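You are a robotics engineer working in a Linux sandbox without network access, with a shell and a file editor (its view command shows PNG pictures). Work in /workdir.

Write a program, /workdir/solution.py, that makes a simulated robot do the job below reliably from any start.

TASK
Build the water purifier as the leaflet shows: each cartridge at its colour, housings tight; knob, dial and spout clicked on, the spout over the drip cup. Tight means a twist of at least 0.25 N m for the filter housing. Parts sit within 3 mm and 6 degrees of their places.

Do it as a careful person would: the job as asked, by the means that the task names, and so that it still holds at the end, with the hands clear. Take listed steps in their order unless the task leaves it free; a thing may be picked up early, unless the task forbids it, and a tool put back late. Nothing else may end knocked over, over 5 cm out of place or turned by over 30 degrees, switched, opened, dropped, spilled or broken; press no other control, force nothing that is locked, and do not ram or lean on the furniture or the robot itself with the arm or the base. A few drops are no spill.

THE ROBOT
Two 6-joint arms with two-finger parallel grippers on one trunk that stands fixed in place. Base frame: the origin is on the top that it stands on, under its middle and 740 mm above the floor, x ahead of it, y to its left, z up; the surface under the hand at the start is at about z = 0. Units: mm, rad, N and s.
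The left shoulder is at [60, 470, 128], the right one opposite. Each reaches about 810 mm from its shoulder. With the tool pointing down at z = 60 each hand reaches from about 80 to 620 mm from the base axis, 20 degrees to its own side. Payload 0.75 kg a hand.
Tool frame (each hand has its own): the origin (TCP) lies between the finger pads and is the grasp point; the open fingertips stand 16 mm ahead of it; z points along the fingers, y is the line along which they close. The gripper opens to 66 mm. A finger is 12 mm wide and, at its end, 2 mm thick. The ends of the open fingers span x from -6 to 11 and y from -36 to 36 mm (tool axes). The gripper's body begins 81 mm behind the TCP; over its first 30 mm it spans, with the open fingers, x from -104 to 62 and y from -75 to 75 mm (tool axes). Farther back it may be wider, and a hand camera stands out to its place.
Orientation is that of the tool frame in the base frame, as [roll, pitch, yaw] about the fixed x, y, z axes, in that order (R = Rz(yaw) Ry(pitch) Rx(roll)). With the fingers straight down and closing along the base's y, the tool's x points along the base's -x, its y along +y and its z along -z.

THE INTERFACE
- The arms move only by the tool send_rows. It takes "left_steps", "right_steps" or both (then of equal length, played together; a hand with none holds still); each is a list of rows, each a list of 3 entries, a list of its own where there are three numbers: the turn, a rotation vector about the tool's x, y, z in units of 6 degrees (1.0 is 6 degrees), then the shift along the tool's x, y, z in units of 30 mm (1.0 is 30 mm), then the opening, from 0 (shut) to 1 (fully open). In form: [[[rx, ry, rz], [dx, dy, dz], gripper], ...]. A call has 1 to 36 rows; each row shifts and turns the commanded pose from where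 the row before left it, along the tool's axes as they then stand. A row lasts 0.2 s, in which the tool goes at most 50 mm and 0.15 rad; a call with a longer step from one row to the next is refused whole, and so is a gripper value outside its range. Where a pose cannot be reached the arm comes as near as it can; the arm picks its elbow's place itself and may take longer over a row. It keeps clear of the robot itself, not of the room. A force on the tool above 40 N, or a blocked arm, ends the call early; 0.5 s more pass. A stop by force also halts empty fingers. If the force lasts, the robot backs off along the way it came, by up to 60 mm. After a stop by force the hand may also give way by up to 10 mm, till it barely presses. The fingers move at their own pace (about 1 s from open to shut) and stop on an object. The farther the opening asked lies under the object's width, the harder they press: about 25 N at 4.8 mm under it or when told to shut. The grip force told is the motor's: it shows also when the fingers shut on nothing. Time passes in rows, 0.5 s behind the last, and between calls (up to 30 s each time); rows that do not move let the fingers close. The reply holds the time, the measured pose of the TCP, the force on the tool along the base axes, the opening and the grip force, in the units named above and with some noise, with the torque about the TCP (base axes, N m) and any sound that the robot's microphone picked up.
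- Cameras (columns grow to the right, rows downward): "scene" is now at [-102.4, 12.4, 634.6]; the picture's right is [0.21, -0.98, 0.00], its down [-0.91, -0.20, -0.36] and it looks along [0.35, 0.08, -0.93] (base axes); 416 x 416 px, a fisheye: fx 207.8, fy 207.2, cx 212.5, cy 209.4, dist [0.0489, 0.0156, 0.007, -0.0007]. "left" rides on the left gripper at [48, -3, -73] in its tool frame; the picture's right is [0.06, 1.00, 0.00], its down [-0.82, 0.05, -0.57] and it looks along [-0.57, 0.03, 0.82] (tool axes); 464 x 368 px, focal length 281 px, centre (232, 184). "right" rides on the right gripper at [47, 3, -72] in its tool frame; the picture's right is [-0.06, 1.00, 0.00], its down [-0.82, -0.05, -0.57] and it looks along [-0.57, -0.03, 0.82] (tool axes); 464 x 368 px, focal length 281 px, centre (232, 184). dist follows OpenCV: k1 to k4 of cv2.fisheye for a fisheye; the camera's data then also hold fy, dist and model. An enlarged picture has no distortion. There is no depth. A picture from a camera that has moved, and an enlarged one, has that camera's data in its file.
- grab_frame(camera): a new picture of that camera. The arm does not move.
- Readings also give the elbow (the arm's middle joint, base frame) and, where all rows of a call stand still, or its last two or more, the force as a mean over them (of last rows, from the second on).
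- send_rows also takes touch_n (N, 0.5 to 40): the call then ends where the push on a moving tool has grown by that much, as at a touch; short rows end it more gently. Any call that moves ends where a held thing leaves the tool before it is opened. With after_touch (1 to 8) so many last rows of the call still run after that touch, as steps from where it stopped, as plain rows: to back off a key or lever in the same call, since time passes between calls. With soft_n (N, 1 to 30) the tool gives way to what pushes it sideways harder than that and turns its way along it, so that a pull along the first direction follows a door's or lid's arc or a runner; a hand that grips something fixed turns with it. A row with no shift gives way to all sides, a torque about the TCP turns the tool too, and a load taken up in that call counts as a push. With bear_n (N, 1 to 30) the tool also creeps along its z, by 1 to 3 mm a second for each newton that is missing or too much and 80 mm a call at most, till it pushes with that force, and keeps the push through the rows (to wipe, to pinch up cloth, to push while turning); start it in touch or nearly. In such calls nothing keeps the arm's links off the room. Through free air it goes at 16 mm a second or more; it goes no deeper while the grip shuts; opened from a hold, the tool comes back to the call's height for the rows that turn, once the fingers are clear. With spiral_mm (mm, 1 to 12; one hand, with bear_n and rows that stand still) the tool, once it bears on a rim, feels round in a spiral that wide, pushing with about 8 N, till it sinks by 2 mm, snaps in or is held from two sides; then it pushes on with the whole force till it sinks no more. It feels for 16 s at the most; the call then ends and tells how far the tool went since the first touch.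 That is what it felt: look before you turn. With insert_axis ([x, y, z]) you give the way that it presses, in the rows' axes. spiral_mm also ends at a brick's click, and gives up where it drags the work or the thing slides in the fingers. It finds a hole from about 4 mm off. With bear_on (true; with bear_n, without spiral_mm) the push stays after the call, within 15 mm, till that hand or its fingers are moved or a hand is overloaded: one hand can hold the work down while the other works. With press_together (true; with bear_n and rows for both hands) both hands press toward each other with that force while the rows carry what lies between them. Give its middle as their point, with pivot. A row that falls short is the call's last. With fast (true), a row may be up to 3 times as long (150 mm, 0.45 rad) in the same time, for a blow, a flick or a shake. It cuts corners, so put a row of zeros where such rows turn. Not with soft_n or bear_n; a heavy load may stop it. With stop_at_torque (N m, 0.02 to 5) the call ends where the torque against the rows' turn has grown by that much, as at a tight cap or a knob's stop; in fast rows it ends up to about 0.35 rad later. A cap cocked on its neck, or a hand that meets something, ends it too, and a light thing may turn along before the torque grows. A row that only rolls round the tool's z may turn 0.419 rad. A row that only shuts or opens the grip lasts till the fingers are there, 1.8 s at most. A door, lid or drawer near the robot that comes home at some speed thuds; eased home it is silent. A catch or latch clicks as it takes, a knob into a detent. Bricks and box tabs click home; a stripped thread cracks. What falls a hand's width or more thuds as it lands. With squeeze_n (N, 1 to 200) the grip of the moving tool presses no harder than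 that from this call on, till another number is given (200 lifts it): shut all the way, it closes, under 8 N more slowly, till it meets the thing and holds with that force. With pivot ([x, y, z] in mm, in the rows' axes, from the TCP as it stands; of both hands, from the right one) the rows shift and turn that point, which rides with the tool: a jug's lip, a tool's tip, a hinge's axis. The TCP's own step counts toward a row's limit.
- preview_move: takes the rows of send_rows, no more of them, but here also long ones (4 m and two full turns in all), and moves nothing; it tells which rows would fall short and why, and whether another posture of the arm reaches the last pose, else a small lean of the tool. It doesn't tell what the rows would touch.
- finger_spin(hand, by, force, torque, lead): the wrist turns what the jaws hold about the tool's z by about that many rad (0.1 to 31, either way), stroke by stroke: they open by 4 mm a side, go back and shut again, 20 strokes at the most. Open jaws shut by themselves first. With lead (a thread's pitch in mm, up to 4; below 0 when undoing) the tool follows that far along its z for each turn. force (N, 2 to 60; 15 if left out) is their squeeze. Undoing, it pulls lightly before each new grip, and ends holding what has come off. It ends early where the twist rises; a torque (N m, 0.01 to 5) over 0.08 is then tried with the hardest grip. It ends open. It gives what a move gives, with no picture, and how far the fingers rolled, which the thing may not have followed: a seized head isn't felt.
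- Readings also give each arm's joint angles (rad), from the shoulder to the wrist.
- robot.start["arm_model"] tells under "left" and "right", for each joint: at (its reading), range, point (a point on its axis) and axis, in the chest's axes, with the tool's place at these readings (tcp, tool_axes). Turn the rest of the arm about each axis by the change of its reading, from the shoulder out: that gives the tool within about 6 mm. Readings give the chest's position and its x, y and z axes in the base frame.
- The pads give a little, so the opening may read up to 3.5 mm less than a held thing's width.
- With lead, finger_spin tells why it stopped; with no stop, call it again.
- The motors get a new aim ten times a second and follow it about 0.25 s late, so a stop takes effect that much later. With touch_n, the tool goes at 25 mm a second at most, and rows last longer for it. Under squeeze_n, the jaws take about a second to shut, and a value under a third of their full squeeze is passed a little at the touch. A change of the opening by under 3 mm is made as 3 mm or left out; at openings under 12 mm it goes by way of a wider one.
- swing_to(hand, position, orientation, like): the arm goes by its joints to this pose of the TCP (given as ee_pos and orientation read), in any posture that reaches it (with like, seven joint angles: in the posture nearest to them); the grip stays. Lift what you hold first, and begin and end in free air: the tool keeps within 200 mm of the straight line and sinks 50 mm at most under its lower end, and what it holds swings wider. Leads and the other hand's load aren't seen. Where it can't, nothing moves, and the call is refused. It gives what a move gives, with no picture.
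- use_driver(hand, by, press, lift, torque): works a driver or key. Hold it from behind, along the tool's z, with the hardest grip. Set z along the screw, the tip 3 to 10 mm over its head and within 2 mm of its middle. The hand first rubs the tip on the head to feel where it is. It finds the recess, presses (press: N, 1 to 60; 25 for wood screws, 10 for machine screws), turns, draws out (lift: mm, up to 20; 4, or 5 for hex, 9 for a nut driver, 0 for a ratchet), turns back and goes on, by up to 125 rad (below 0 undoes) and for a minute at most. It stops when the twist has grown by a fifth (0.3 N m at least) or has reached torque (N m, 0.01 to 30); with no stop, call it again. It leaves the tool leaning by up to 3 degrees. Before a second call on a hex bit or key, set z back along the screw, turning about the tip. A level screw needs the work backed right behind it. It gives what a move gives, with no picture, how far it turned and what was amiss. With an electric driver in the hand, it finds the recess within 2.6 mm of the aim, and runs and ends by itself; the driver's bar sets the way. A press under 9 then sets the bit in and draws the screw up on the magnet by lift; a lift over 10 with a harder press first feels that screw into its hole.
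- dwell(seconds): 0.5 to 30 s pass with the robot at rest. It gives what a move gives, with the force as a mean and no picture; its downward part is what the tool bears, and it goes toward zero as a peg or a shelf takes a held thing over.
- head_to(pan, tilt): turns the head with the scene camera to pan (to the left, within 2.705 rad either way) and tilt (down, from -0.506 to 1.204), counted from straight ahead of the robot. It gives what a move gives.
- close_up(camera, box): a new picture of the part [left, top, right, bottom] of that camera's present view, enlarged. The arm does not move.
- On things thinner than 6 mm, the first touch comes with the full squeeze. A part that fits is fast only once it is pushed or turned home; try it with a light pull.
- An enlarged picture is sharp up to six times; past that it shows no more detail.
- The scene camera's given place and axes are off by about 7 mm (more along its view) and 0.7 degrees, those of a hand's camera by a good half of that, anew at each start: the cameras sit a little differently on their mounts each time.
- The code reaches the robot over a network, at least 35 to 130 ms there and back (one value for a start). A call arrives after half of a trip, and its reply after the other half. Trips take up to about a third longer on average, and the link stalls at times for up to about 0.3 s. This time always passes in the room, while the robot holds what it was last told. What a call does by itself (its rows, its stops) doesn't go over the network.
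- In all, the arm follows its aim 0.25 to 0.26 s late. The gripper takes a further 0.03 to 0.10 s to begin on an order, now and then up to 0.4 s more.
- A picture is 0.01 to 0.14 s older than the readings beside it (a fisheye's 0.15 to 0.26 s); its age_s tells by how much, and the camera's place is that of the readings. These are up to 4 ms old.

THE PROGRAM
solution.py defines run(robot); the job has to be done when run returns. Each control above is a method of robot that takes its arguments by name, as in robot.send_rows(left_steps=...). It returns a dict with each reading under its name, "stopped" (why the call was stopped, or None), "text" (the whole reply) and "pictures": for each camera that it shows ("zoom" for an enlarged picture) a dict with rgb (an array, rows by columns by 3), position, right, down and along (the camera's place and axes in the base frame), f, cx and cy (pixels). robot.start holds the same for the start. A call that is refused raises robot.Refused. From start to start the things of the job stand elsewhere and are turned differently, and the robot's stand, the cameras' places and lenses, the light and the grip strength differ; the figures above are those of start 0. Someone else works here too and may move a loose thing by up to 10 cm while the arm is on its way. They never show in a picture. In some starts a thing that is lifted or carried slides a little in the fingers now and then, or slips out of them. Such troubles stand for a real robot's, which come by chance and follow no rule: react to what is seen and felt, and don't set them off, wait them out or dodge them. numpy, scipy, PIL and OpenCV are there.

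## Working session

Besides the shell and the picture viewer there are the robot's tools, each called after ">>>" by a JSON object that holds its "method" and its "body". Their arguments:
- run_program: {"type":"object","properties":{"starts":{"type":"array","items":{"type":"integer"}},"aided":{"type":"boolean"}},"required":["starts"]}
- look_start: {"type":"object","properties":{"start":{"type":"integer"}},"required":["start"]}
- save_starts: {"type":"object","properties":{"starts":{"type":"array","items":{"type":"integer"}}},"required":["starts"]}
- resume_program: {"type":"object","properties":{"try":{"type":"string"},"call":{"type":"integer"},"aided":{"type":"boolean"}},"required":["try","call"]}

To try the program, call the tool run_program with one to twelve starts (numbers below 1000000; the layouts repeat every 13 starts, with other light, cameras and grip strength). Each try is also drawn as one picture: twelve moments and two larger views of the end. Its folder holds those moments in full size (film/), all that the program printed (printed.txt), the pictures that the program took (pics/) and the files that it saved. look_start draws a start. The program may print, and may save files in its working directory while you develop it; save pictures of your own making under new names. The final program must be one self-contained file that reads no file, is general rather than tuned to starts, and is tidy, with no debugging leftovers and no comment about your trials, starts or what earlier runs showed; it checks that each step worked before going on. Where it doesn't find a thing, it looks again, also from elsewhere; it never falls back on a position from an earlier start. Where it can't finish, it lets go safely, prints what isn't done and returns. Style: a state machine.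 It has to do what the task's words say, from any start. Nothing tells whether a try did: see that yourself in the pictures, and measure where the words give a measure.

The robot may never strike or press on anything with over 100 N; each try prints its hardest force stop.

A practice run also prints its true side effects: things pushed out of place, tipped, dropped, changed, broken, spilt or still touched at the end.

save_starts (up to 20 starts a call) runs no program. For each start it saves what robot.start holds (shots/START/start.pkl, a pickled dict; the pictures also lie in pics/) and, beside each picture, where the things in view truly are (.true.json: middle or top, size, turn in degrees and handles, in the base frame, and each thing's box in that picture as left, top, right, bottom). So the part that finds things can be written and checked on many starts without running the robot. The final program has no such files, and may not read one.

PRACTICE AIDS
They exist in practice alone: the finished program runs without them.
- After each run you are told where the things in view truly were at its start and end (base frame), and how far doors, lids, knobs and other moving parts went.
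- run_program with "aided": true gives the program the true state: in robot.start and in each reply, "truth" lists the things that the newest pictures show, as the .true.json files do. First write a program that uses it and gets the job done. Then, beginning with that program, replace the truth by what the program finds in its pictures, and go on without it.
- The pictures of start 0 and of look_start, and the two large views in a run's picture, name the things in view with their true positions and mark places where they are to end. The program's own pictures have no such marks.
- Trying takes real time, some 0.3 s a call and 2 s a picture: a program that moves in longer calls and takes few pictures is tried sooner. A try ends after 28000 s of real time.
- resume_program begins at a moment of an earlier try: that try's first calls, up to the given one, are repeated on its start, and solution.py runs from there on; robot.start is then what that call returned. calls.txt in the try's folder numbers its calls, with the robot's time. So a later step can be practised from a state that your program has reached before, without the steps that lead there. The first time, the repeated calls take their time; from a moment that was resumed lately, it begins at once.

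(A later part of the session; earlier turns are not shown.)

```bash
cd /workdir/dev; wc -l src/*.py
```

```text
   157 src/10_geometry.py
   372 src/20_shapes.py
   227 src/30_vision.py
   329 src/40_arm.py
   164 src/50_planning.py
   219 src/55_bench.py
   173 src/60_survey.py
   212 src/65_scan.py
   704 src/80_job.py
  2557 total
```

```bash
cd /workdir/dev; cat src/80_job.py
```

```text
# ----------------------------------------------------------------- the job

MOST_STARTS, MOST_TRIES = 10, 30  # a try is a plan or a setback with one part
THREAD = 2 * np.pi * BOWL.drop / PITCH  # how far a housing turns till it meets its ring
TWIST = 0.55  # N m at the wrist, which leaves the housing's share well over what is asked
PROBES = [far * turn(2, angle * DEG)[:, 0] for far, first in ((1, 0), (1.8, 30))
          for angle in first + np.array([0, 120, 240, 300, 60, 180])] + [np.zeros(3)]
SEARCH_SPOTS = ((280, 80), (480, 100), (450, 340), (260, 300), (330, 520), (120, 220))
HEAD_POSES = ((0.0, 1.0), (0.35, 0.85), (-0.35, 1.15))
# The hands' views of the base for the calibration: lean, roll, distance and place along the base.
CALIBRATION_VIEWS = ((0.2, 0, 260, 0), (0.1, 1.3, 210, -50), (0.1, -1.3, 210, 50), (-0.55, 2.6, 220, 0),
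                     (-0.55, -2.6, 220, 0), (0.45, 0, 240, 0), (-0.2, 0, 260, 0))


class Job:
    """The state machine. Each state is a method that returns the next state."""

    def __init__(self, robot):
        self.rig = Rig(robot)
        self.head = HeadCamera(self.rig)
        self.calibration = self.bench = None
        self.part = self.move = self.stroke = None
        self.grip = None  # the held part's pose in the tool's frame
        self.bias = np.eye(4)  # from where the base is to where the working hand finds it
        self.false_starts = 0

    @property
    def arm(self):
        return self.move.arm

    @property
    def kind(self):
        return self.part.kind

    @property
    def goal(self):
        return self.bias @ self.move.goal

    @property
    def entry(self):
        return self.bench.entry(self.part, self.move.goal)

    # moving about

    def other(self, arm):
        return self.rig.arms[arm is self.rig.arms[0]]

    def obstacles(self, arm):
        solids = self.other(arm).solids()
        if self.grip is None:
            return solids + (self.bench.solids() if self.bench else [])
        if arm is not self.arm:
            solids += [solid.placed(self.arm.pose @ self.grip) for solid in self.kind.shape.solids]
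        return solids + self.bench.solids(self.part)

    def go(self, arm, pose):
        """Takes a hand, with what it holds, to a pose through free air."""
        if not arm.aim_known:
            arm.rest()
        points = hand_points(arm.opening)
        if self.grip is not None and arm is self.arm:
            points = np.vstack([points, carry(self.grip, surface_points(self.kind.shape))])
        arm.travel(plan_path(arm, arm.solve(pose)[0], points, self.obstacles(arm)))

    def park(self, but=None):
        """Takes the hands out of each other's way and out of the head camera's view."""
        for arm in self.rig.arms:
            rest = pose_of(tool_axes(0, 0), arm.told_shoulder + (230, -30 * arm.sign, 170))
            if arm is not but and np.linalg.norm(step_between(arm.pose, rest)[3:]) > 40:
                self.go(arm, rest)

    def viewpoints(self, arm, target, axes, distances):
        """Of the tool poses that point the camera at a target, those that the arm can take with room to spare."""
        ahead = carry(arm.mount, unit(np.array([0, -0.2, 1])) * distances[:, None])
        poses = pose_of(axes, target - (axes @ ahead[..., None])[..., 0])
        poses = poses[arm.solve(poses)[1] > 0.05]
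        return poses[arm_clearance(arm, arm.solve(poses)[0], hand_points(FULL_OPENING), self.obstacles(arm), 60) > 55]

    def aim_camera(self, arm, target, lean, roll, distance):
        """Points a hand's camera at a target, about as asked. Returns whether the arm can do that."""
        bearing = np.arctan2(*(target - arm.shoulder)[1::-1])
        rolled, farther, pitch = grid((1, 0.8), (0, 50, -30), 0.15 * np.arange(5)).T
        axes = turn(2, bearing) @ turn(1, -pitch) @ tool_axes(roll * rolled, lean)
        poses = self.viewpoints(arm, target, axes, distance + farther)
        if len(poses):
            self.go(arm, poses[0])
        return len(poses) > 0

    def tool_for(self, goal):
        """The tool's pose that has the held part at a goal."""
        if not self.kind.shape.round:
            return goal @ inverse(self.grip)
        axes = self.move.put[:3, :3]
        axes = swing(axes @ self.grip[:3, 2], goal[:3, 2]) @ axes
        return pose_of(axes, goal[:3, 3] - axes @ self.grip[:3, 3])

    def over_goal(self, height):
        return shifted(self.tool_for(self.goal), UP * height)

    def centre(self, height):
        """Brings the held part's foot to so far over its goal, and well onto the goal's axis."""
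        self.arm.glide(self.over_goal(height), 30, touch_n=20)
        error = self.arm.settle(self.over_goal(height), 0.6, self.grip[:3, 3], upright=0.25)
        say('centred %.1f' % error, self.held_miss())  #dev

    def descend(self, height):
        """Lowers the held part till its foot is so far over its goal. Returns how much is left of the way."""
        for _ in range(2):
            self.arm.follow(self.arm.line(self.over_goal(height), 22), free=False, touch_n=20)
            self.check_hold()
            say('down to %.0f' % height, self.held_miss(), self.arm.reads('contact_force'))  #dev
            if self.held_miss()[2] - height < 1.5 or self.arm.reads("contact_force")[2] > 8:
                break
        return self.held_miss()[2] - height

    def feel_down(self, height, pitch):
        """Lowers the held part; where it stands on something, lifts it and tries a pitch or two to the sides."""
        bias = self.bias
        for probe in PROBES:
            left = self.descend(height)
            if left < 3.5:
                return
            self.bias = shifted(bias, pitch * probe)
            self.centre(height + left + 4)
        raise Trouble(f"the {self.part.name} does not go on")

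    def along_stroke(self, angles, turned):
        """Joints at angles of the screwing stroke, for a housing that has been turned on so far."""
        steps = np.asarray(angles) / SPIN_STEP
        before = np.clip(steps.astype(int), 0, len(self.stroke.tools) - 2)
        sunk = -UP * np.minimum(np.broadcast_to(turned, steps.shape), THREAD)[:, None] * PITCH / (2 * np.pi)
        a, b = (self.arm.solve(shifted(self.stroke.tools[before + i], sunk))[0] for i in (0, 1))
        return a + (b - a) * (steps - before)[:, None]

    # looking and feeling

    def holds(self):
        return -4 < self.arm.opening - self.kind.width < 2.5

    def check_hold(self):
        if not self.holds():
            raise Trouble(f"the {self.part.name} is not in the fingers")

    def clicked(self):
        return [sound for sound in self.rig.sounds if sound in ("snap", "pop")][-1:] == ["snap"]

    def held_miss(self):
        """How far the held part's foot is from its goal."""
        return (self.arm.pose @ self.grip)[:3, 3] - self.goal[:3, 3]

    def lay_out(self, view):
        """Starts the picture of the table afresh."""
        self.bench = Bench(self.rig.arms, self.calibration.base)
        scan = Scan(view, self.bench)
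        scan.find_base()
        self.bench.fixtures += scan.find_leaflet()
        scan.find_loose_things()

    def close_look(self, pose):
        return self.arm.close_look(carry(pose, self.kind.shape.centre), self.kind.shape.size)

    def side_look(self):
        """The free hand's picture of the held part, as nearly along the fingers' line as it can be had."""
        arm, shape, held = self.other(self.arm), self.kind.shape, self.arm.pose @ self.grip
        target, marks = carry(held, shape.centre * 0.8), carry(held, surface_points(shape)[::3])
        bearings, leans, distances = grid(np.arange(0, 360, 12) * DEG, (0.2, 0.45, 0.7, 0.95), (240, 310, 400, 520)).T
        poses = self.viewpoints(arm, target, tool_axes(bearings, leans), distances)
        if not len(poses):
            return []
        blockers = self.bench.solids(self.part) + self.arm.solids()

        def merit(pose):
            eye = carry(pose, arm.mount[:3, 3])
            hidden = np.any([solid.hides(marks, eye, 2.0) for solid in blockers], 0)
            across = abs(unit(eye - target) @ self.arm.pose[:3, 1])
            return (1 - np.average(hidden, weights=np.exp(-marks[:, 2] / 60))) * (0.3 + across) - np.linalg.norm(
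                eye - target) / 1500

        self.go(arm, max(poses, key=merit))
        views = arm.close_look(target, 1.2 * shape.size)
        self.park(but=self.arm)
        for view in views:
            for points in self.arm.outline():
                view.cover(points, view.f / 70)
        base = self.bias @ self.bench.base
        seen = self.fit_base(views[0], base, [0.003, 0.003, 0.005, 2, 2, 1])
        if seen is not None:
            views[-1].pose = base @ inverse(seen) @ views[-1].pose
        return views[-1:]

    def fit_base(self, view, base, spread):
        """The pose of the base in a picture of the part's seat, or None."""
        seat = pose_of(place=self.part.seat[:3, 3])
        blockers = [solid for part in self.bench.parts if part.home for solid in part.solids]
        blockers += [solid.placed(self.arm.pose @ self.grip) for solid in self.kind.shape.blinds]
        fit = fit_shape([view], About(BASE, seat[:3, 3]), base @ seat, spread, 3.5, blockers)
        say('base found %.2f vis %.2f' % (fit.found, fit.visible), step_between(base @ seat, fit.pose) / [DEG, DEG, DEG, 1, 1, 1], 'sd', np.sqrt(np.diag(np.linalg.inv(fit.information + np.diag([1e5, 1e5, 4e4, .7, .7, 2]))))[3:]); show('base', view, [(About(BASE, seat[:3, 3]), fit.pose)])  #dev
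        return fit.pose @ inverse(seat) if fit.found > 0.4 and fit.visible > 0.02 else None

    def sight(self, pose, doubt, heights, tilt, expected=False):
        """Fits the part within so many mm of a pose, near one of the heights over it, and tilted by about so much."""
        shape, views = self.kind.shape, self.close_look(pose)
        spun = shape.round and (abs(pose[2, 2]) > 0.9 or tilt > 0.1)
        turns, axes = ([0.0], pose[:3, :3]) if spun else (span(0.15, 0.03 + tilt / 3), np.eye(3))
        tilts, shifts = span(2 * tilt, 0.07), span(doubt, 1.5 + 5 * tilt)
        about = pose_of(place=carry(pose, shape.centre))
        leans = nudged(about, np.pad(grid(tilts, tilts, turns) @ axes.T, ((0, 0), (0, 3)))) @ inverse(about) @ pose
        guesses = shifted(leans[:, None], grid(shifts, shifts, heights)).astype(np.float32).reshape(-1, 4, 4)
        spread = [tilt, tilt, max(tilt, 0.03), min(doubt / 2, 4), min(doubt / 2, 4), 2 if len(heights) > 1 else 0.5]
        fit = seek_shape(views, shape, guesses, spread, self.bench.solids(self.part), likely=[pose] * expected)
        say('sight', self.part.name, 'found %.2f/%.2f vis %.2f' % (fit.found, fit.outline, fit.visible), step_between(pose, fit.pose) / [DEG, DEG, DEG, 1, 1, 1], 'truth', versus(self, fit.pose)); show('sight', views[-1], [(shape, fit.pose)])  #dev
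        return fit

    def find_close_by(self):
        """Finds the loose part about where it is thought to be. Returns by what step that has changed."""
        part = self.part
        if self.kind is SWAN_NECK and self.bench.entry(part, part.pose):
            fit = self.sight(part.pose, 9, [0], 0.006)
        elif part.losses or part.tried:
            fit = self.sight(part.pose, 12, span(6, 3), 0.11, expected=True)
            if fit.outline < 0.55 + 0.25 * (self.kind is SEAL) and self.kind.shape.round:
                fit = max(fit, self.sight(part.pose, 15, span(12, 6), 0.25), key=lambda fit: fit.outline)
        else:
            fit = self.sight(part.pose, 12, span(6, 2), 0.006 if part.pose[2, 2] > 0.999 else 0.02)
        if fit.outline < 0.5:
            part.lose(part.pose)
            raise Trouble(f"the {part.name} is not where it was")
        step, part.pose = step_between(part.pose, fit.pose), fit.pose
        return step

    def measure_grip(self):
        """Finds how the part sits in the fingers. Returns whether it has slid far."""
        tool, pinch = self.arm.pose, pose_of(place=carry(inverse(self.grip), PINCH))
        views = (self.side_look() if self.kind.long else []) + self.close_look(tool @ self.grip)
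        shape = About(self.kind.shape, pinch[:3, 3])
        slides = span(min(self.kind.shape.height / 2 + 4, 24), 1.5)
        guesses = tool @ nudged(self.grip @ pinch, grid([0], span(0.4, 0.04), [0], slides, [0], slides))
        sway = 0.05 if self.kind.wall else 0.015
        fit = seek_shape(views, shape, guesses, [sway, 0.04, sway, 2, 0.7, 2], self.bench.solids(self.part),
                         tool[:3, :3], [tool @ self.grip @ pinch])
        slide = step_between(self.grip @ pinch, inverse(tool) @ fit.pose)
        say('grip %.2f/%.2f vis %.2f' % (fit.found, fit.outline, fit.visible), slide / [DEG, DEG, DEG, 1, 1, 1], 'opening', self.arm.opening, 'truth', versus(self, fit.pose @ inverse(pinch)), 'before', versus(self, tool @ self.grip)); show('grip', views[-1], [(shape, fit.pose)]); self.kind.long and show('side', views[0], [(shape, fit.pose)])  #dev
        if fit.outline < 0.45:
            return False
        self.grip = inverse(tool) @ fit.pose @ inverse(pinch)
        return np.linalg.norm(slide[:3]) > 0.15 or np.linalg.norm(slide[3:]) > 7

    def measure_goal(self):
        """Finds the base by the hand that holds the part over it, or else checks it by the head."""
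        base = self.bench.base
        seen = self.fit_base(self.arm.look(), base, [0.003, 0.003, 0.005, 1.2, 1.2, 0.7])
        if seen is not None:
            self.bias = seen @ inverse(base)
            return
        Scan(self.head.look(), self.bench).find_base()
        if self.bench.base is not base:
            self.move.goal = self.bench.base @ inverse(base) @ self.move.goal
            raise Trouble("the base has been shifted")

    # states: getting ready

    def orient(self):
        """Finds the base and what stands around it."""
        self.park()
        self.head.turn_to(*HEAD_POSES[self.false_starts % len(HEAD_POSES)])
        view = self.head.look()
        fit = find_base(view)
        say('base', fit.pose[:3, 3], heading(fit.pose) / DEG, fit.found, fit.visible)  #dev
        if fit.found < 0.5:
            raise Trouble("the base is not to be seen")
        self.calibration = Calibration(self.rig.arms, self.head, view, fit)
        self.lay_out(view)
        return self.calibrate

    def calibrate(self):
        """Lets each hand look at its fingers, and at the base from several sides."""
        calibration = self.calibration
        for arm in self.rig.arms:
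            fingers_seen, seen = calibration.see_fingers(arm), 0
            calibration.solve()
            for lean, roll, distance, along in CALIBRATION_VIEWS:
                if self.aim_camera(arm, carry(calibration.base, (along, 0, DECK)), lean, roll, distance):
                    fingers_seen = fingers_seen or calibration.see_fingers(arm)
                    seen += calibration.see_base(arm, (0.16, 0.08, 0.05)[min(seen, 2)])
< truncated lines 285-386 >
....take, -0.8 * min(len(self.part.tried), 2) * (self.kind is SEAL))
        self.part.tried += (take,)
        arm.glide(backed(take, 38))
        arm.settle(backed(take, 38), 2.5)
        arm.glide(take, 25, touch_n=25)
        error = arm.settle(take, 1.0)
        miss = step_between(np.eye(4), inverse(arm.pose) @ take) * (0, 1, 0, 1, 0, 1)
        self.grip = nudged(np.eye(4), miss) @ inverse(take) @ self.part.pose
        arm.set_jaw(0)
        say('grasp err %.1f' % error, 'opening', arm.opening, 'force', arm.reads('finger_force'), 'shift', step_between(self.part.pose, arm.pose @ self.grip)[3:])  #dev
        self.check_hold()
        return self.lift

    def lift(self):
        entry, held = self.bench.entry(self.part, self.part.pose), self.arm.pose @ self.grip
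        if entry and self.kind is SWAN_NECK:  # leaning as it rests, it would wedge
            held = pose_of(swing(held[:3, 2], UP) @ held[:3, :3], held[:3, 3] + UP)
            self.arm.glide(held @ inverse(self.grip), 15)
        self.arm.glide(shifted(held @ inverse(self.grip), UP * max(entry + HOVER, LIFT)), 40)
        self.check_hold()
        if not self.kind.long:
            self.measure_grip()
        return self.bring

    # states: putting it on

    def bring(self):
        """Carries the part over its goal, or over a free spot if the grip will not do for the goal."""
        self.part.losses = self.part.tried = ()
        if not self.bench.adapt(self.move, self.part, self.grip):
            self.move = self.bench.plan_rest(self.part, self.arm, self.grip)
        self.bias = np.eye(4)
        spare = min(self.kind.shape.height / 4, 25)  # a tall part may hang lower than it did
        overs = np.array([self.over_goal(max(self.entry + HOVER, LIFT) + spare * share) for share in (1, 0.5, 0)])
        self.go(self.arm, overs[np.argmax(np.r_[self.arm.solve(overs[:2])[1] > 0, True])])
        return self.align

    def align(self):
        self.check_hold()
        if self.entry:
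            self.measure_goal()
        if self.measure_grip():
            raise Trouble(f"the {self.part.name} has slid in the fingers")
        if not self.entry:
            return self.set_down
        return self.hook_ring if self.kind is SEAL else self.insert

    def set_down(self):
        self.arm.glide(self.over_goal(8), 40, touch_n=25)
        self.descend(-1.5)
        return self.release

    def hook_ring(self):
        """Dips the ring's free side over the head, draws it against the head and lowers the held side."""
        arm, tool = self.arm, self.tool_for(self.goal)
        side = unit((carry(tool, PINCH) - self.goal[:3, 3]) * (1, 1, 0))

        def at(height, beyond, tilt=HOOK_TILTS[0]):
            return shifted(tool @ self.grip @ hooked(inverse(self.grip), tilt), UP * height - side * beyond)

        arm.glide(at(28, 4), 30)
        arm.settle(at(28, 4), 1.0, self.grip[:3, 3], upright=0.4)
        dip = arm.solve(at(19, 4))[0]
        corners = [arm.joints, dip, dip, arm.pushing(at(19, 0), 2 * side),
                   arm.pushing(at(SEAL.drop, 0, HOOK_TILTS[1]), 2 * side - 1.5 * UP)]
        arm.follow(np.concatenate([np.linspace(a, b, 6)[1:] for a, b in zip(corners, corners[1:])]), free=False)
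        overshoot = self.held_miss() @ side
        say('hook', overshoot, self.held_miss(), arm.reads('contact_force'), 'side', side)  #dev
        arm.ease()
        self.check_hold()
        if overshoot > 4:
            raise Trouble(f"the {self.part.name} has not caught on its head")
        return self.release

    def insert(self):
        """Lowers the part onto its place, and feels for the way where it stands on something."""
        kind = self.kind
        lowest = (4 if self.move.final else 1) if kind.clicks else kind.drop - 1.5
        entered = max(self.entry - 7, lowest)
        self.centre(self.entry + 4)
        self.feel_down(entered, 4.5 if kind is BOWL else 1.5)
        if entered > lowest + 30:
            self.centre(lowest + 9)
        if kind is BOWL or kind.clicks:
            if entered > lowest and self.descend(lowest) > 10:
                raise Trouble(f"the {self.part.name} jams on its way down")
        elif entered > lowest:
            self.feel_down(lowest, 1.5)
        return self.click if kind.clicks and self.move.final and not self.clicked() else self.release

    def click(self):
        for force in (25, 30, 30):
            self.arm.press(force)
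            say('press', force, self.held_miss(), self.arm.reads('contact_force'), self.rig.sounds)  #dev
            if self.clicked():
                return self.release
            if self.held_miss()[2] < -25:
                break
        raise Trouble(f"the {self.part.name} has not clicked on")

    def release(self):
        self.arm.set_jaw(spread_for(self.kind, letting_go=True))
        self.part.pose, self.grip = self.arm.pose @ self.grip, None
        self.arm.glide(backed(self.arm.pose), 60)
        return self.inspect

    def inspect(self):
        """Looks whether the part has stayed where it was put. A housing is proved by screwing it on."""
        part, final = self.part, self.move.final
        if not (final and self.kind is BOWL):
            if self.kind is SWAN_NECK:
                fit = self.sight(self.goal if final else self.goal @ SPOUT_LOOSE, 3, [0], 0.006, expected=True)
            else:
                heights = np.arange(-4, min(self.entry, 16) + 5, 2)
                fit = self.sight(self.goal, 6, heights, 0.11 if self.kind.wall else 0.02, expected=True)
            part.pose, miss = fit.pose, step_between(self.goal, fit.pose)
            if fit.outline < 0.4 and not (final and self.kind.clicks):
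                part.lose(self.goal)
                raise Trouble(f"the {part.name} has not stayed where it was put")
            if not final:
                return self.survey
            if self.kind.clicks:
                amiss = not self.clicked() or self.kind is SWAN_NECK and fit.outline > 0.65 and abs(miss[2]) > 6 * DEG
            else:
                amiss = np.linalg.norm(miss[3:]) > 4 or np.linalg.norm(miss[:2]) > 5 * DEG
            wedged = self.kind.straddle and np.linalg.norm(miss[3:5]) < 4 and fit.pose[2, 2] > 0.95
            if amiss and wedged and self.move.tamps < 3:
                return self.tamp
            if amiss:
                raise Trouble(f"the {part.name} does not sit right")
        part.pose = shifted(self.bench.base @ part.seat, UP * BOWL.drop * (self.kind is BOWL))
        part.home, part.done, part.turned = True, self.kind is not BOWL, 0.0
        return self.choose

    def tamp(self):
        """Presses a part that has wedged home with both fingertips."""
        arm, part, shape = self.arm, self.part, self.kind.shape
        bearings, leans = grid(np.arange(0, 360, 10) * DEG, np.arange(0, 49, 8) * DEG).T
        axes, middle = tool_axes(bearings, leans), carry(part.pose, shape.centre)
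        tips = np.r_[middle[:2], self.goal[2, 3] + shape.height + 1] + 5 * np.sin(leans)[:, None] * UP
        tools = pose_of(axes, tips - axes @ PINCH)
        quality = stance_quality(arm, tools, 28, self.kind.straddle, self.bench.solids(part))
        quality -= leans + 1.5 * Rotation.from_matrix(axes @ arm.pose[:3, :3].T).magnitude()
        self.move.tamps += 1
        if quality.max() == -np.inf:
            raise Trouble(f"the {part.name} does not sit right")
        down = tools[quality.argmax()]
        arm.set_jaw(self.kind.straddle)
        self.go(arm, shifted(down, 28 * UP))
        arm.settle(shifted(down, 20 * UP), 0.8, upright=0.3)
        arm.follow(arm.line(down, 20), free=False, touch_n=20)
        say('tamp', arm.pose[:3, 3] - down[:3, 3], arm.opening)  #dev
        arm.press(7, 2 * unit(part.pose[:3, 2] * (1, 1, 0)) * (self.kind is not SEAL))
        arm.glide(shifted(down, 14 * UP), 40)
        arm.glide(backed(down), 60)
        return self.inspect

    # states: screwing a housing tight

    def seize(self):
        """Brings a hand round the top of a housing that stands on its thread."""
        arm, stroke = self.bench.plan_stroke(self.part)
        say('stroke', arm.side, len(stroke.tools), stroke.tools[0, :3, 3], angle_between(stroke.tools[0, :3, 2], -UP) / DEG, 'door', stroke.door, angle_between(stroke.outside[:3, 2], -UP) / DEG, arm.solve(stroke.outside)[1])  #dev
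        self.park(but=arm)
        arm.set_jaw(FULL_OPENING)
        self.go(arm, stroke.outside)
        self.move, self.stroke = Move(arm, stroke.outside, stroke.outside, 0.0), stroke
        inside = arm.forward(self.along_stroke([stroke.door], self.part.turned)[0])
        arm.settle(stroke.outside, 2, upright=0.5, tries=5)
        arm.glide(inside, 25, touch_n=20)
        if arm.pose[2, 3] - inside[2, 3] > 9:
            raise Trouble(f"the fingers have not got round the {self.part.name}")
        arm.settle(inside, 1.5, tries=4)
        self.swing(stroke.door, 0)
        return self.screw

    def swing(self, start, end):
        """Takes the open fingers round the housing, from one angle of the stroke to another."""
        if abs(end - start) > 0.05:
            angles = np.linspace(start, end, int(abs(end - start) / SPIN_STEP) + 2)
            self.arm.follow(self.along_stroke(angles, self.part.turned))

    def back_out(self):
        """Takes the open hand off the housing."""
        stroke, angles = self.stroke, np.arange(len(self.stroke.tools)) * SPIN_STEP
        gaps = np.abs(self.along_stroke(angles, self.part.turned) - self.arm.joints).max(1)
        self.swing(angles[gaps.argmin()], stroke.door)
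        self.stroke = None
        self.arm.glide(stroke.outside, 60)

    def screw(self):
        """One stroke of the wrist; slowly where the end of the thread is near."""
        arm, part = self.arm, self.part
        arm.set_jaw(0)
        if arm.opening < FILTER.width + 5:
            part.lose(part.pose)
        self.check_hold()
        sweep, pace = (len(self.stroke.tools) - 1) * SPIN_STEP, 0.03
        if part.turned < THREAD - 1.9:
            sweep, pace = min(sweep, THREAD - 1.5 - part.turned), 0.14
        angles = np.linspace(0, sweep, int(sweep / pace) + 2)[1:]
        before = arm.pose
        stopped = arm.follow(self.along_stroke(angles, part.turned + angles), free=False, stop_at_torque=0.15)
        tight = stopped and self.twist()
        swept = (np.arctan2(*before[1::-1, 1]) - np.arctan2(*arm.pose[1::-1, 1]) + 0.3) % (2 * np.pi) - 0.3
        part.turned += swept
        say('screw', stopped, 'turned %.2f' % part.turned, arm.reads('moment'), arm.opening)  #dev
        arm.set_jaw(FULL_OPENING if tight else LOOSE)
        if stopped:
            arm.rest()
        if tight:
            return self.leave_housing
        if part.turned > 2 * THREAD:
            part.home = False
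            raise Trouble(f"the {part.name} does not take the thread")
        self.swing(swept, 0)
        return self.screw

    def twist(self):
        """Turns on in small steps. Returns whether the housing holds against the twist."""
        for step in range(8):
            about = -UP @ self.arm.pose[:3, :3] * 0.02 / (6 * DEG)
            self.arm.send([[about.tolist(), [0, 0, 0], 0.0]] + [[[0, 0, 0], [0, 0, 0], 0.0]] * 3)
            twist = self.arm.reads("moment")[2]
            say('twist', self.arm.reads('moment'), self.arm.joints[5])  #dev
            if twist > TWIST or step > 1 and twist < 0.3:
                break
        return twist > TWIST

    def leave_housing(self):
        part = self.part
        if part.turned < THREAD - 1.2:
            raise Trouble(f"the {part.name} binds before the end of its thread")
        part.pose, part.done = self.bench.base @ part.seat, True
        self.back_out()
        return self.choose

    # states: when something has gone wrong

    def recover(self, trouble):
        """The state to go on with after a trouble."""
        print(f"setback: {trouble}")
        if self.part is None:
            self.false_starts += 1
            return self.orient if self.false_starts < MOST_STARTS else self.give_up
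        self.part.tries += 1
        if self.part.tries > MOST_TRIES:
            return self.give_up
        return self.withdraw if self.grip is not None and self.holds() else self.retreat

    def rise_clear(self):
        """Lifts the held part off whatever it is on."""
        entry = self.bench.entry(self.part, self.arm.pose @ self.grip)
        self.arm.rest()
        if entry:
            self.arm.glide(shifted(self.arm.pose, UP * (entry + HOVER)), 30)

    def withdraw(self):
        """Lifts the part off and tries again, now and then with a new grip."""
        self.rise_clear()
        self.check_hold()
        self.measure_grip()
        if self.part.tries % 3 == 0 and self.kind is not SWAN_NECK:
            self.move = self.bench.plan_rest(self.part, self.arm, self.grip)
        return self.bring

    def retreat(self):
        """Opens the empty hand and takes it back."""
        missed = self.grip is not None and bool(self.part.tried)
        if self.grip is not None and not missed:
            self.part.lose(self.arm.pose @ self.grip)
        self.grip = None
        if self.move is None:
            return self.choose
        arm = self.arm
        arm.set_jaw(max(arm.opening, FULL_OPENING if self.stroke else spread_for(self.kind, letting_go=True)))
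        arm.rest()
        ways = np.array([backed(arm.pose), backed(arm.pose, 40), shifted(arm.pose, 45 * UP)])
        able = arm.solve(ways)[1] > -0.05
        with suppress(Trouble):
            if self.stroke:
                self.back_out()
            elif able.any() and arm.pose[2, 3] < 180:
                arm.glide(ways[able.argmax()], 40)
        if missed:
            return self.review
        self.move = self.stroke = None
        return self.choose

    def give_up(self):
        """Sets down what is held and takes the hands away."""
        try:
            if self.grip is not None and self.holds():
                self.rise_clear()
                self.move = self.bench.plan_rest(self.part, self.arm, self.grip)
                self.go(self.arm, self.over_goal(max(self.entry + HOVER, LIFT)))
                self.set_down()
        except (Trouble, self.rig.robot.Refused) as trouble:
            print(f"setback: {trouble}")
        with suppress(Trouble, self.rig.robot.Refused):
            self.retreat()
        return self.finish

    def finish(self):
        """Takes the hands clear and tells what is left."""
        with suppress(Trouble, self.rig.robot.Refused):
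            self.park()
        left = [part.name for part in (self.bench.parts if self.bench else leaflet_steps()) if not part.done]
        print("not done: " + ", ".join(left) if left else "the purifier is built")


def run(robot):
    job = Job(robot)
    state = job.orient
    while state:
        try:
            state = state()
        except (Trouble, robot.Refused) as trouble:
            state = job.recover(trouble)
```

```bash
cd /workdir/dev; sed -n 282,392p src/80_job.py
```

```text
                if self.aim_camera(arm, carry(calibration.base, (along, 0, DECK)), lean, roll, distance):
                    fingers_seen = fingers_seen or calibration.see_fingers(arm)
                    seen += calibration.see_base(arm, (0.16, 0.08, 0.05)[min(seen, 2)])
                    say(arm.side, fingers_seen, seen, arm.offsets * 100, step_between(arm.told_mount, arm.mount) * [100, 100, 100, 1, 1, 1], calibration.base[:2, 3], heading(calibration.base) / DEG)  #dev
            self.park()
            if seen < 4 - bool(self.false_starts) or not fingers_seen:
                raise Trouble(f"the {arm.side} hand has not seen enough to be calibrated")
        say('misses', np.linalg.norm(calibration.misses(calibration.state)[39:].reshape(-1, 6), axis=1))  #dev
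        self.lay_out(self.head.look())
        if self.bench.base is not calibration.base:
            raise Trouble("the base has been shifted during the calibration")
        return self.choose

    # states: fetching a part

    def choose(self):
        """Goes on to the leaflet's next step."""
        self.part = next((part for part in self.bench.parts if not part.done), None)
        if self.part is None:
            return self.finish
        return self.seize if self.part.home else self.survey

    def survey(self):
        """Looks over the table, where things may have been moved."""
        self.park()
        scan = Scan(self.head.look(), self.bench)
        scan.find_base()
        scan.find_loose_things()
        show_bench(scan)  #dev
        if self.part.losses:
            return self.search if self.part.pose is None else self.visit
        return self.plan if self.bench.supply(self.part) else self.search

    def search(self):
        """Looks for a missing part with the hands' cameras, first where it was lost."""
        part = self.part
        looks = [(arm, pose[:2, 3], roll, 240) for pose in part.losses[-1:] for arm in self.rig.arms for roll in (1, -1)]
        looks += [(arm, (x, y * arm.sign), 0, 340) for arm in self.rig.arms for x, y in SEARCH_SPOTS]
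        for arm, spot, roll, distance in looks:
            self.park(but=arm)
            if self.aim_camera(arm, np.r_[spot, 0], -0.35, roll, distance):
                Scan(arm.look(), self.bench).find_part(part)
                if part.pose is not None:
                    return self.visit
        if not self.bench.supply(part):
            raise Trouble(f"the {part.name} is not to be seen")
        return self.plan

    def visit(self):
        """Brings a hand's camera to a part that has fallen."""
        middle = carry(self.part.pose, self.kind.shape.centre)
        arms = sorted(self.rig.arms, key=lambda arm: np.linalg.norm(arm.shoulder - middle))
        for arm in arms[::-1] if len(self.part.losses) % 4 == 3 else arms:
            self.park(but=arm)
            if self.aim_camera(arm, middle, 0.0, 0.0, 130 + self.kind.shape.size):
                self.move = Move(arm, arm.pose, arm.pose, 0.0)
                return self.review
        return self.plan

    def review(self):
        """Looks how a part lies after a fall or a failed grasp; on a seat it may be where it belongs."""
        self.find_close_by()
        part = self.part
        for twin in self.bench.twins(part) * (not self.kind.clicks):
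            seat = self.bench.base @ twin.seat
            if part.pose[2, 2] > 0.95 and np.linalg.norm((part.pose - seat)[:3, 3] * (1, 1, 0.4)) < 7:
                twin.swap(part)
                self.part, self.bias, twin.losses = twin, np.eye(4), ()
                self.move = Move(self.arm, self.arm.pose, self.arm.pose, 0.0, seat, True)
                return self.inspect
        return self.plan

    def plan(self):
        self.part.tries += 1
        if self.part.tries > MOST_TRIES:
            return self.give_up
        self.move = self.bench.plan(self.part)
        if self.move is None:
            if self.part.pose is not None:  # it may have been mistaken
                self.part.lose(self.part.pose)
            raise Trouble(f"no hand can bring the {self.part.name} to its place")
        say('PLAN', self.part.name, self.arm.side, 'merit %.2f' % self.move.merit, 'seat' if self.move.final else (self.move.goal[:2, 3], heading(self.move.goal) / DEG), 'leans %.0f %.0f' % (angle_between(self.move.take[:3, 2], -UP) / DEG, angle_between(self.move.put[:3, 2], -UP) / DEG), 'from', self.part.pose[:3, 3], 'truth', versus(self, self.part.pose))  #dev
        return self.approach

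    def approach(self):
        self.park(but=self.arm)
        self.arm.set_jaw(spread_for(self.kind))
        self.go(self.arm, backed(self.move.take))
        return self.locate

    def locate(self):
        """Looks at the part from close by."""
        part, move = self.part, self.move
        grasp = inverse(part.pose) @ move.take
        step = self.find_close_by()
        move.take = part.pose @ grasp
        quality = self.bench.quality(self.arm, part, move.take[None], self.bench.entry(part, part.pose), False)[0]
        if np.linalg.norm(step[3:]) > 14 or np.linalg.norm(step[:3]) > 0.12 or quality < min(move.merit, 0) - 1:
            return self.plan
        return self.grasp

    def grasp(self):
        """Takes the part; a ring that has slipped before is taken deeper."""
        arm, self.rig.sounds = self.arm, []
        take = backed(self.move.take, -0.8 * min(len(self.part.tried), 2) * (self.kind is SEAL))
        self.part.tried += (take,)
        arm.glide(backed(take, 38))
        arm.settle(backed(take, 38), 2.5)
        arm.glide(take, 25, touch_n=25)
        error = arm.settle(take, 1.0)
        miss = step_between(np.eye(4), inverse(arm.pose) @ take) * (0, 1, 0, 1, 0, 1)
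```

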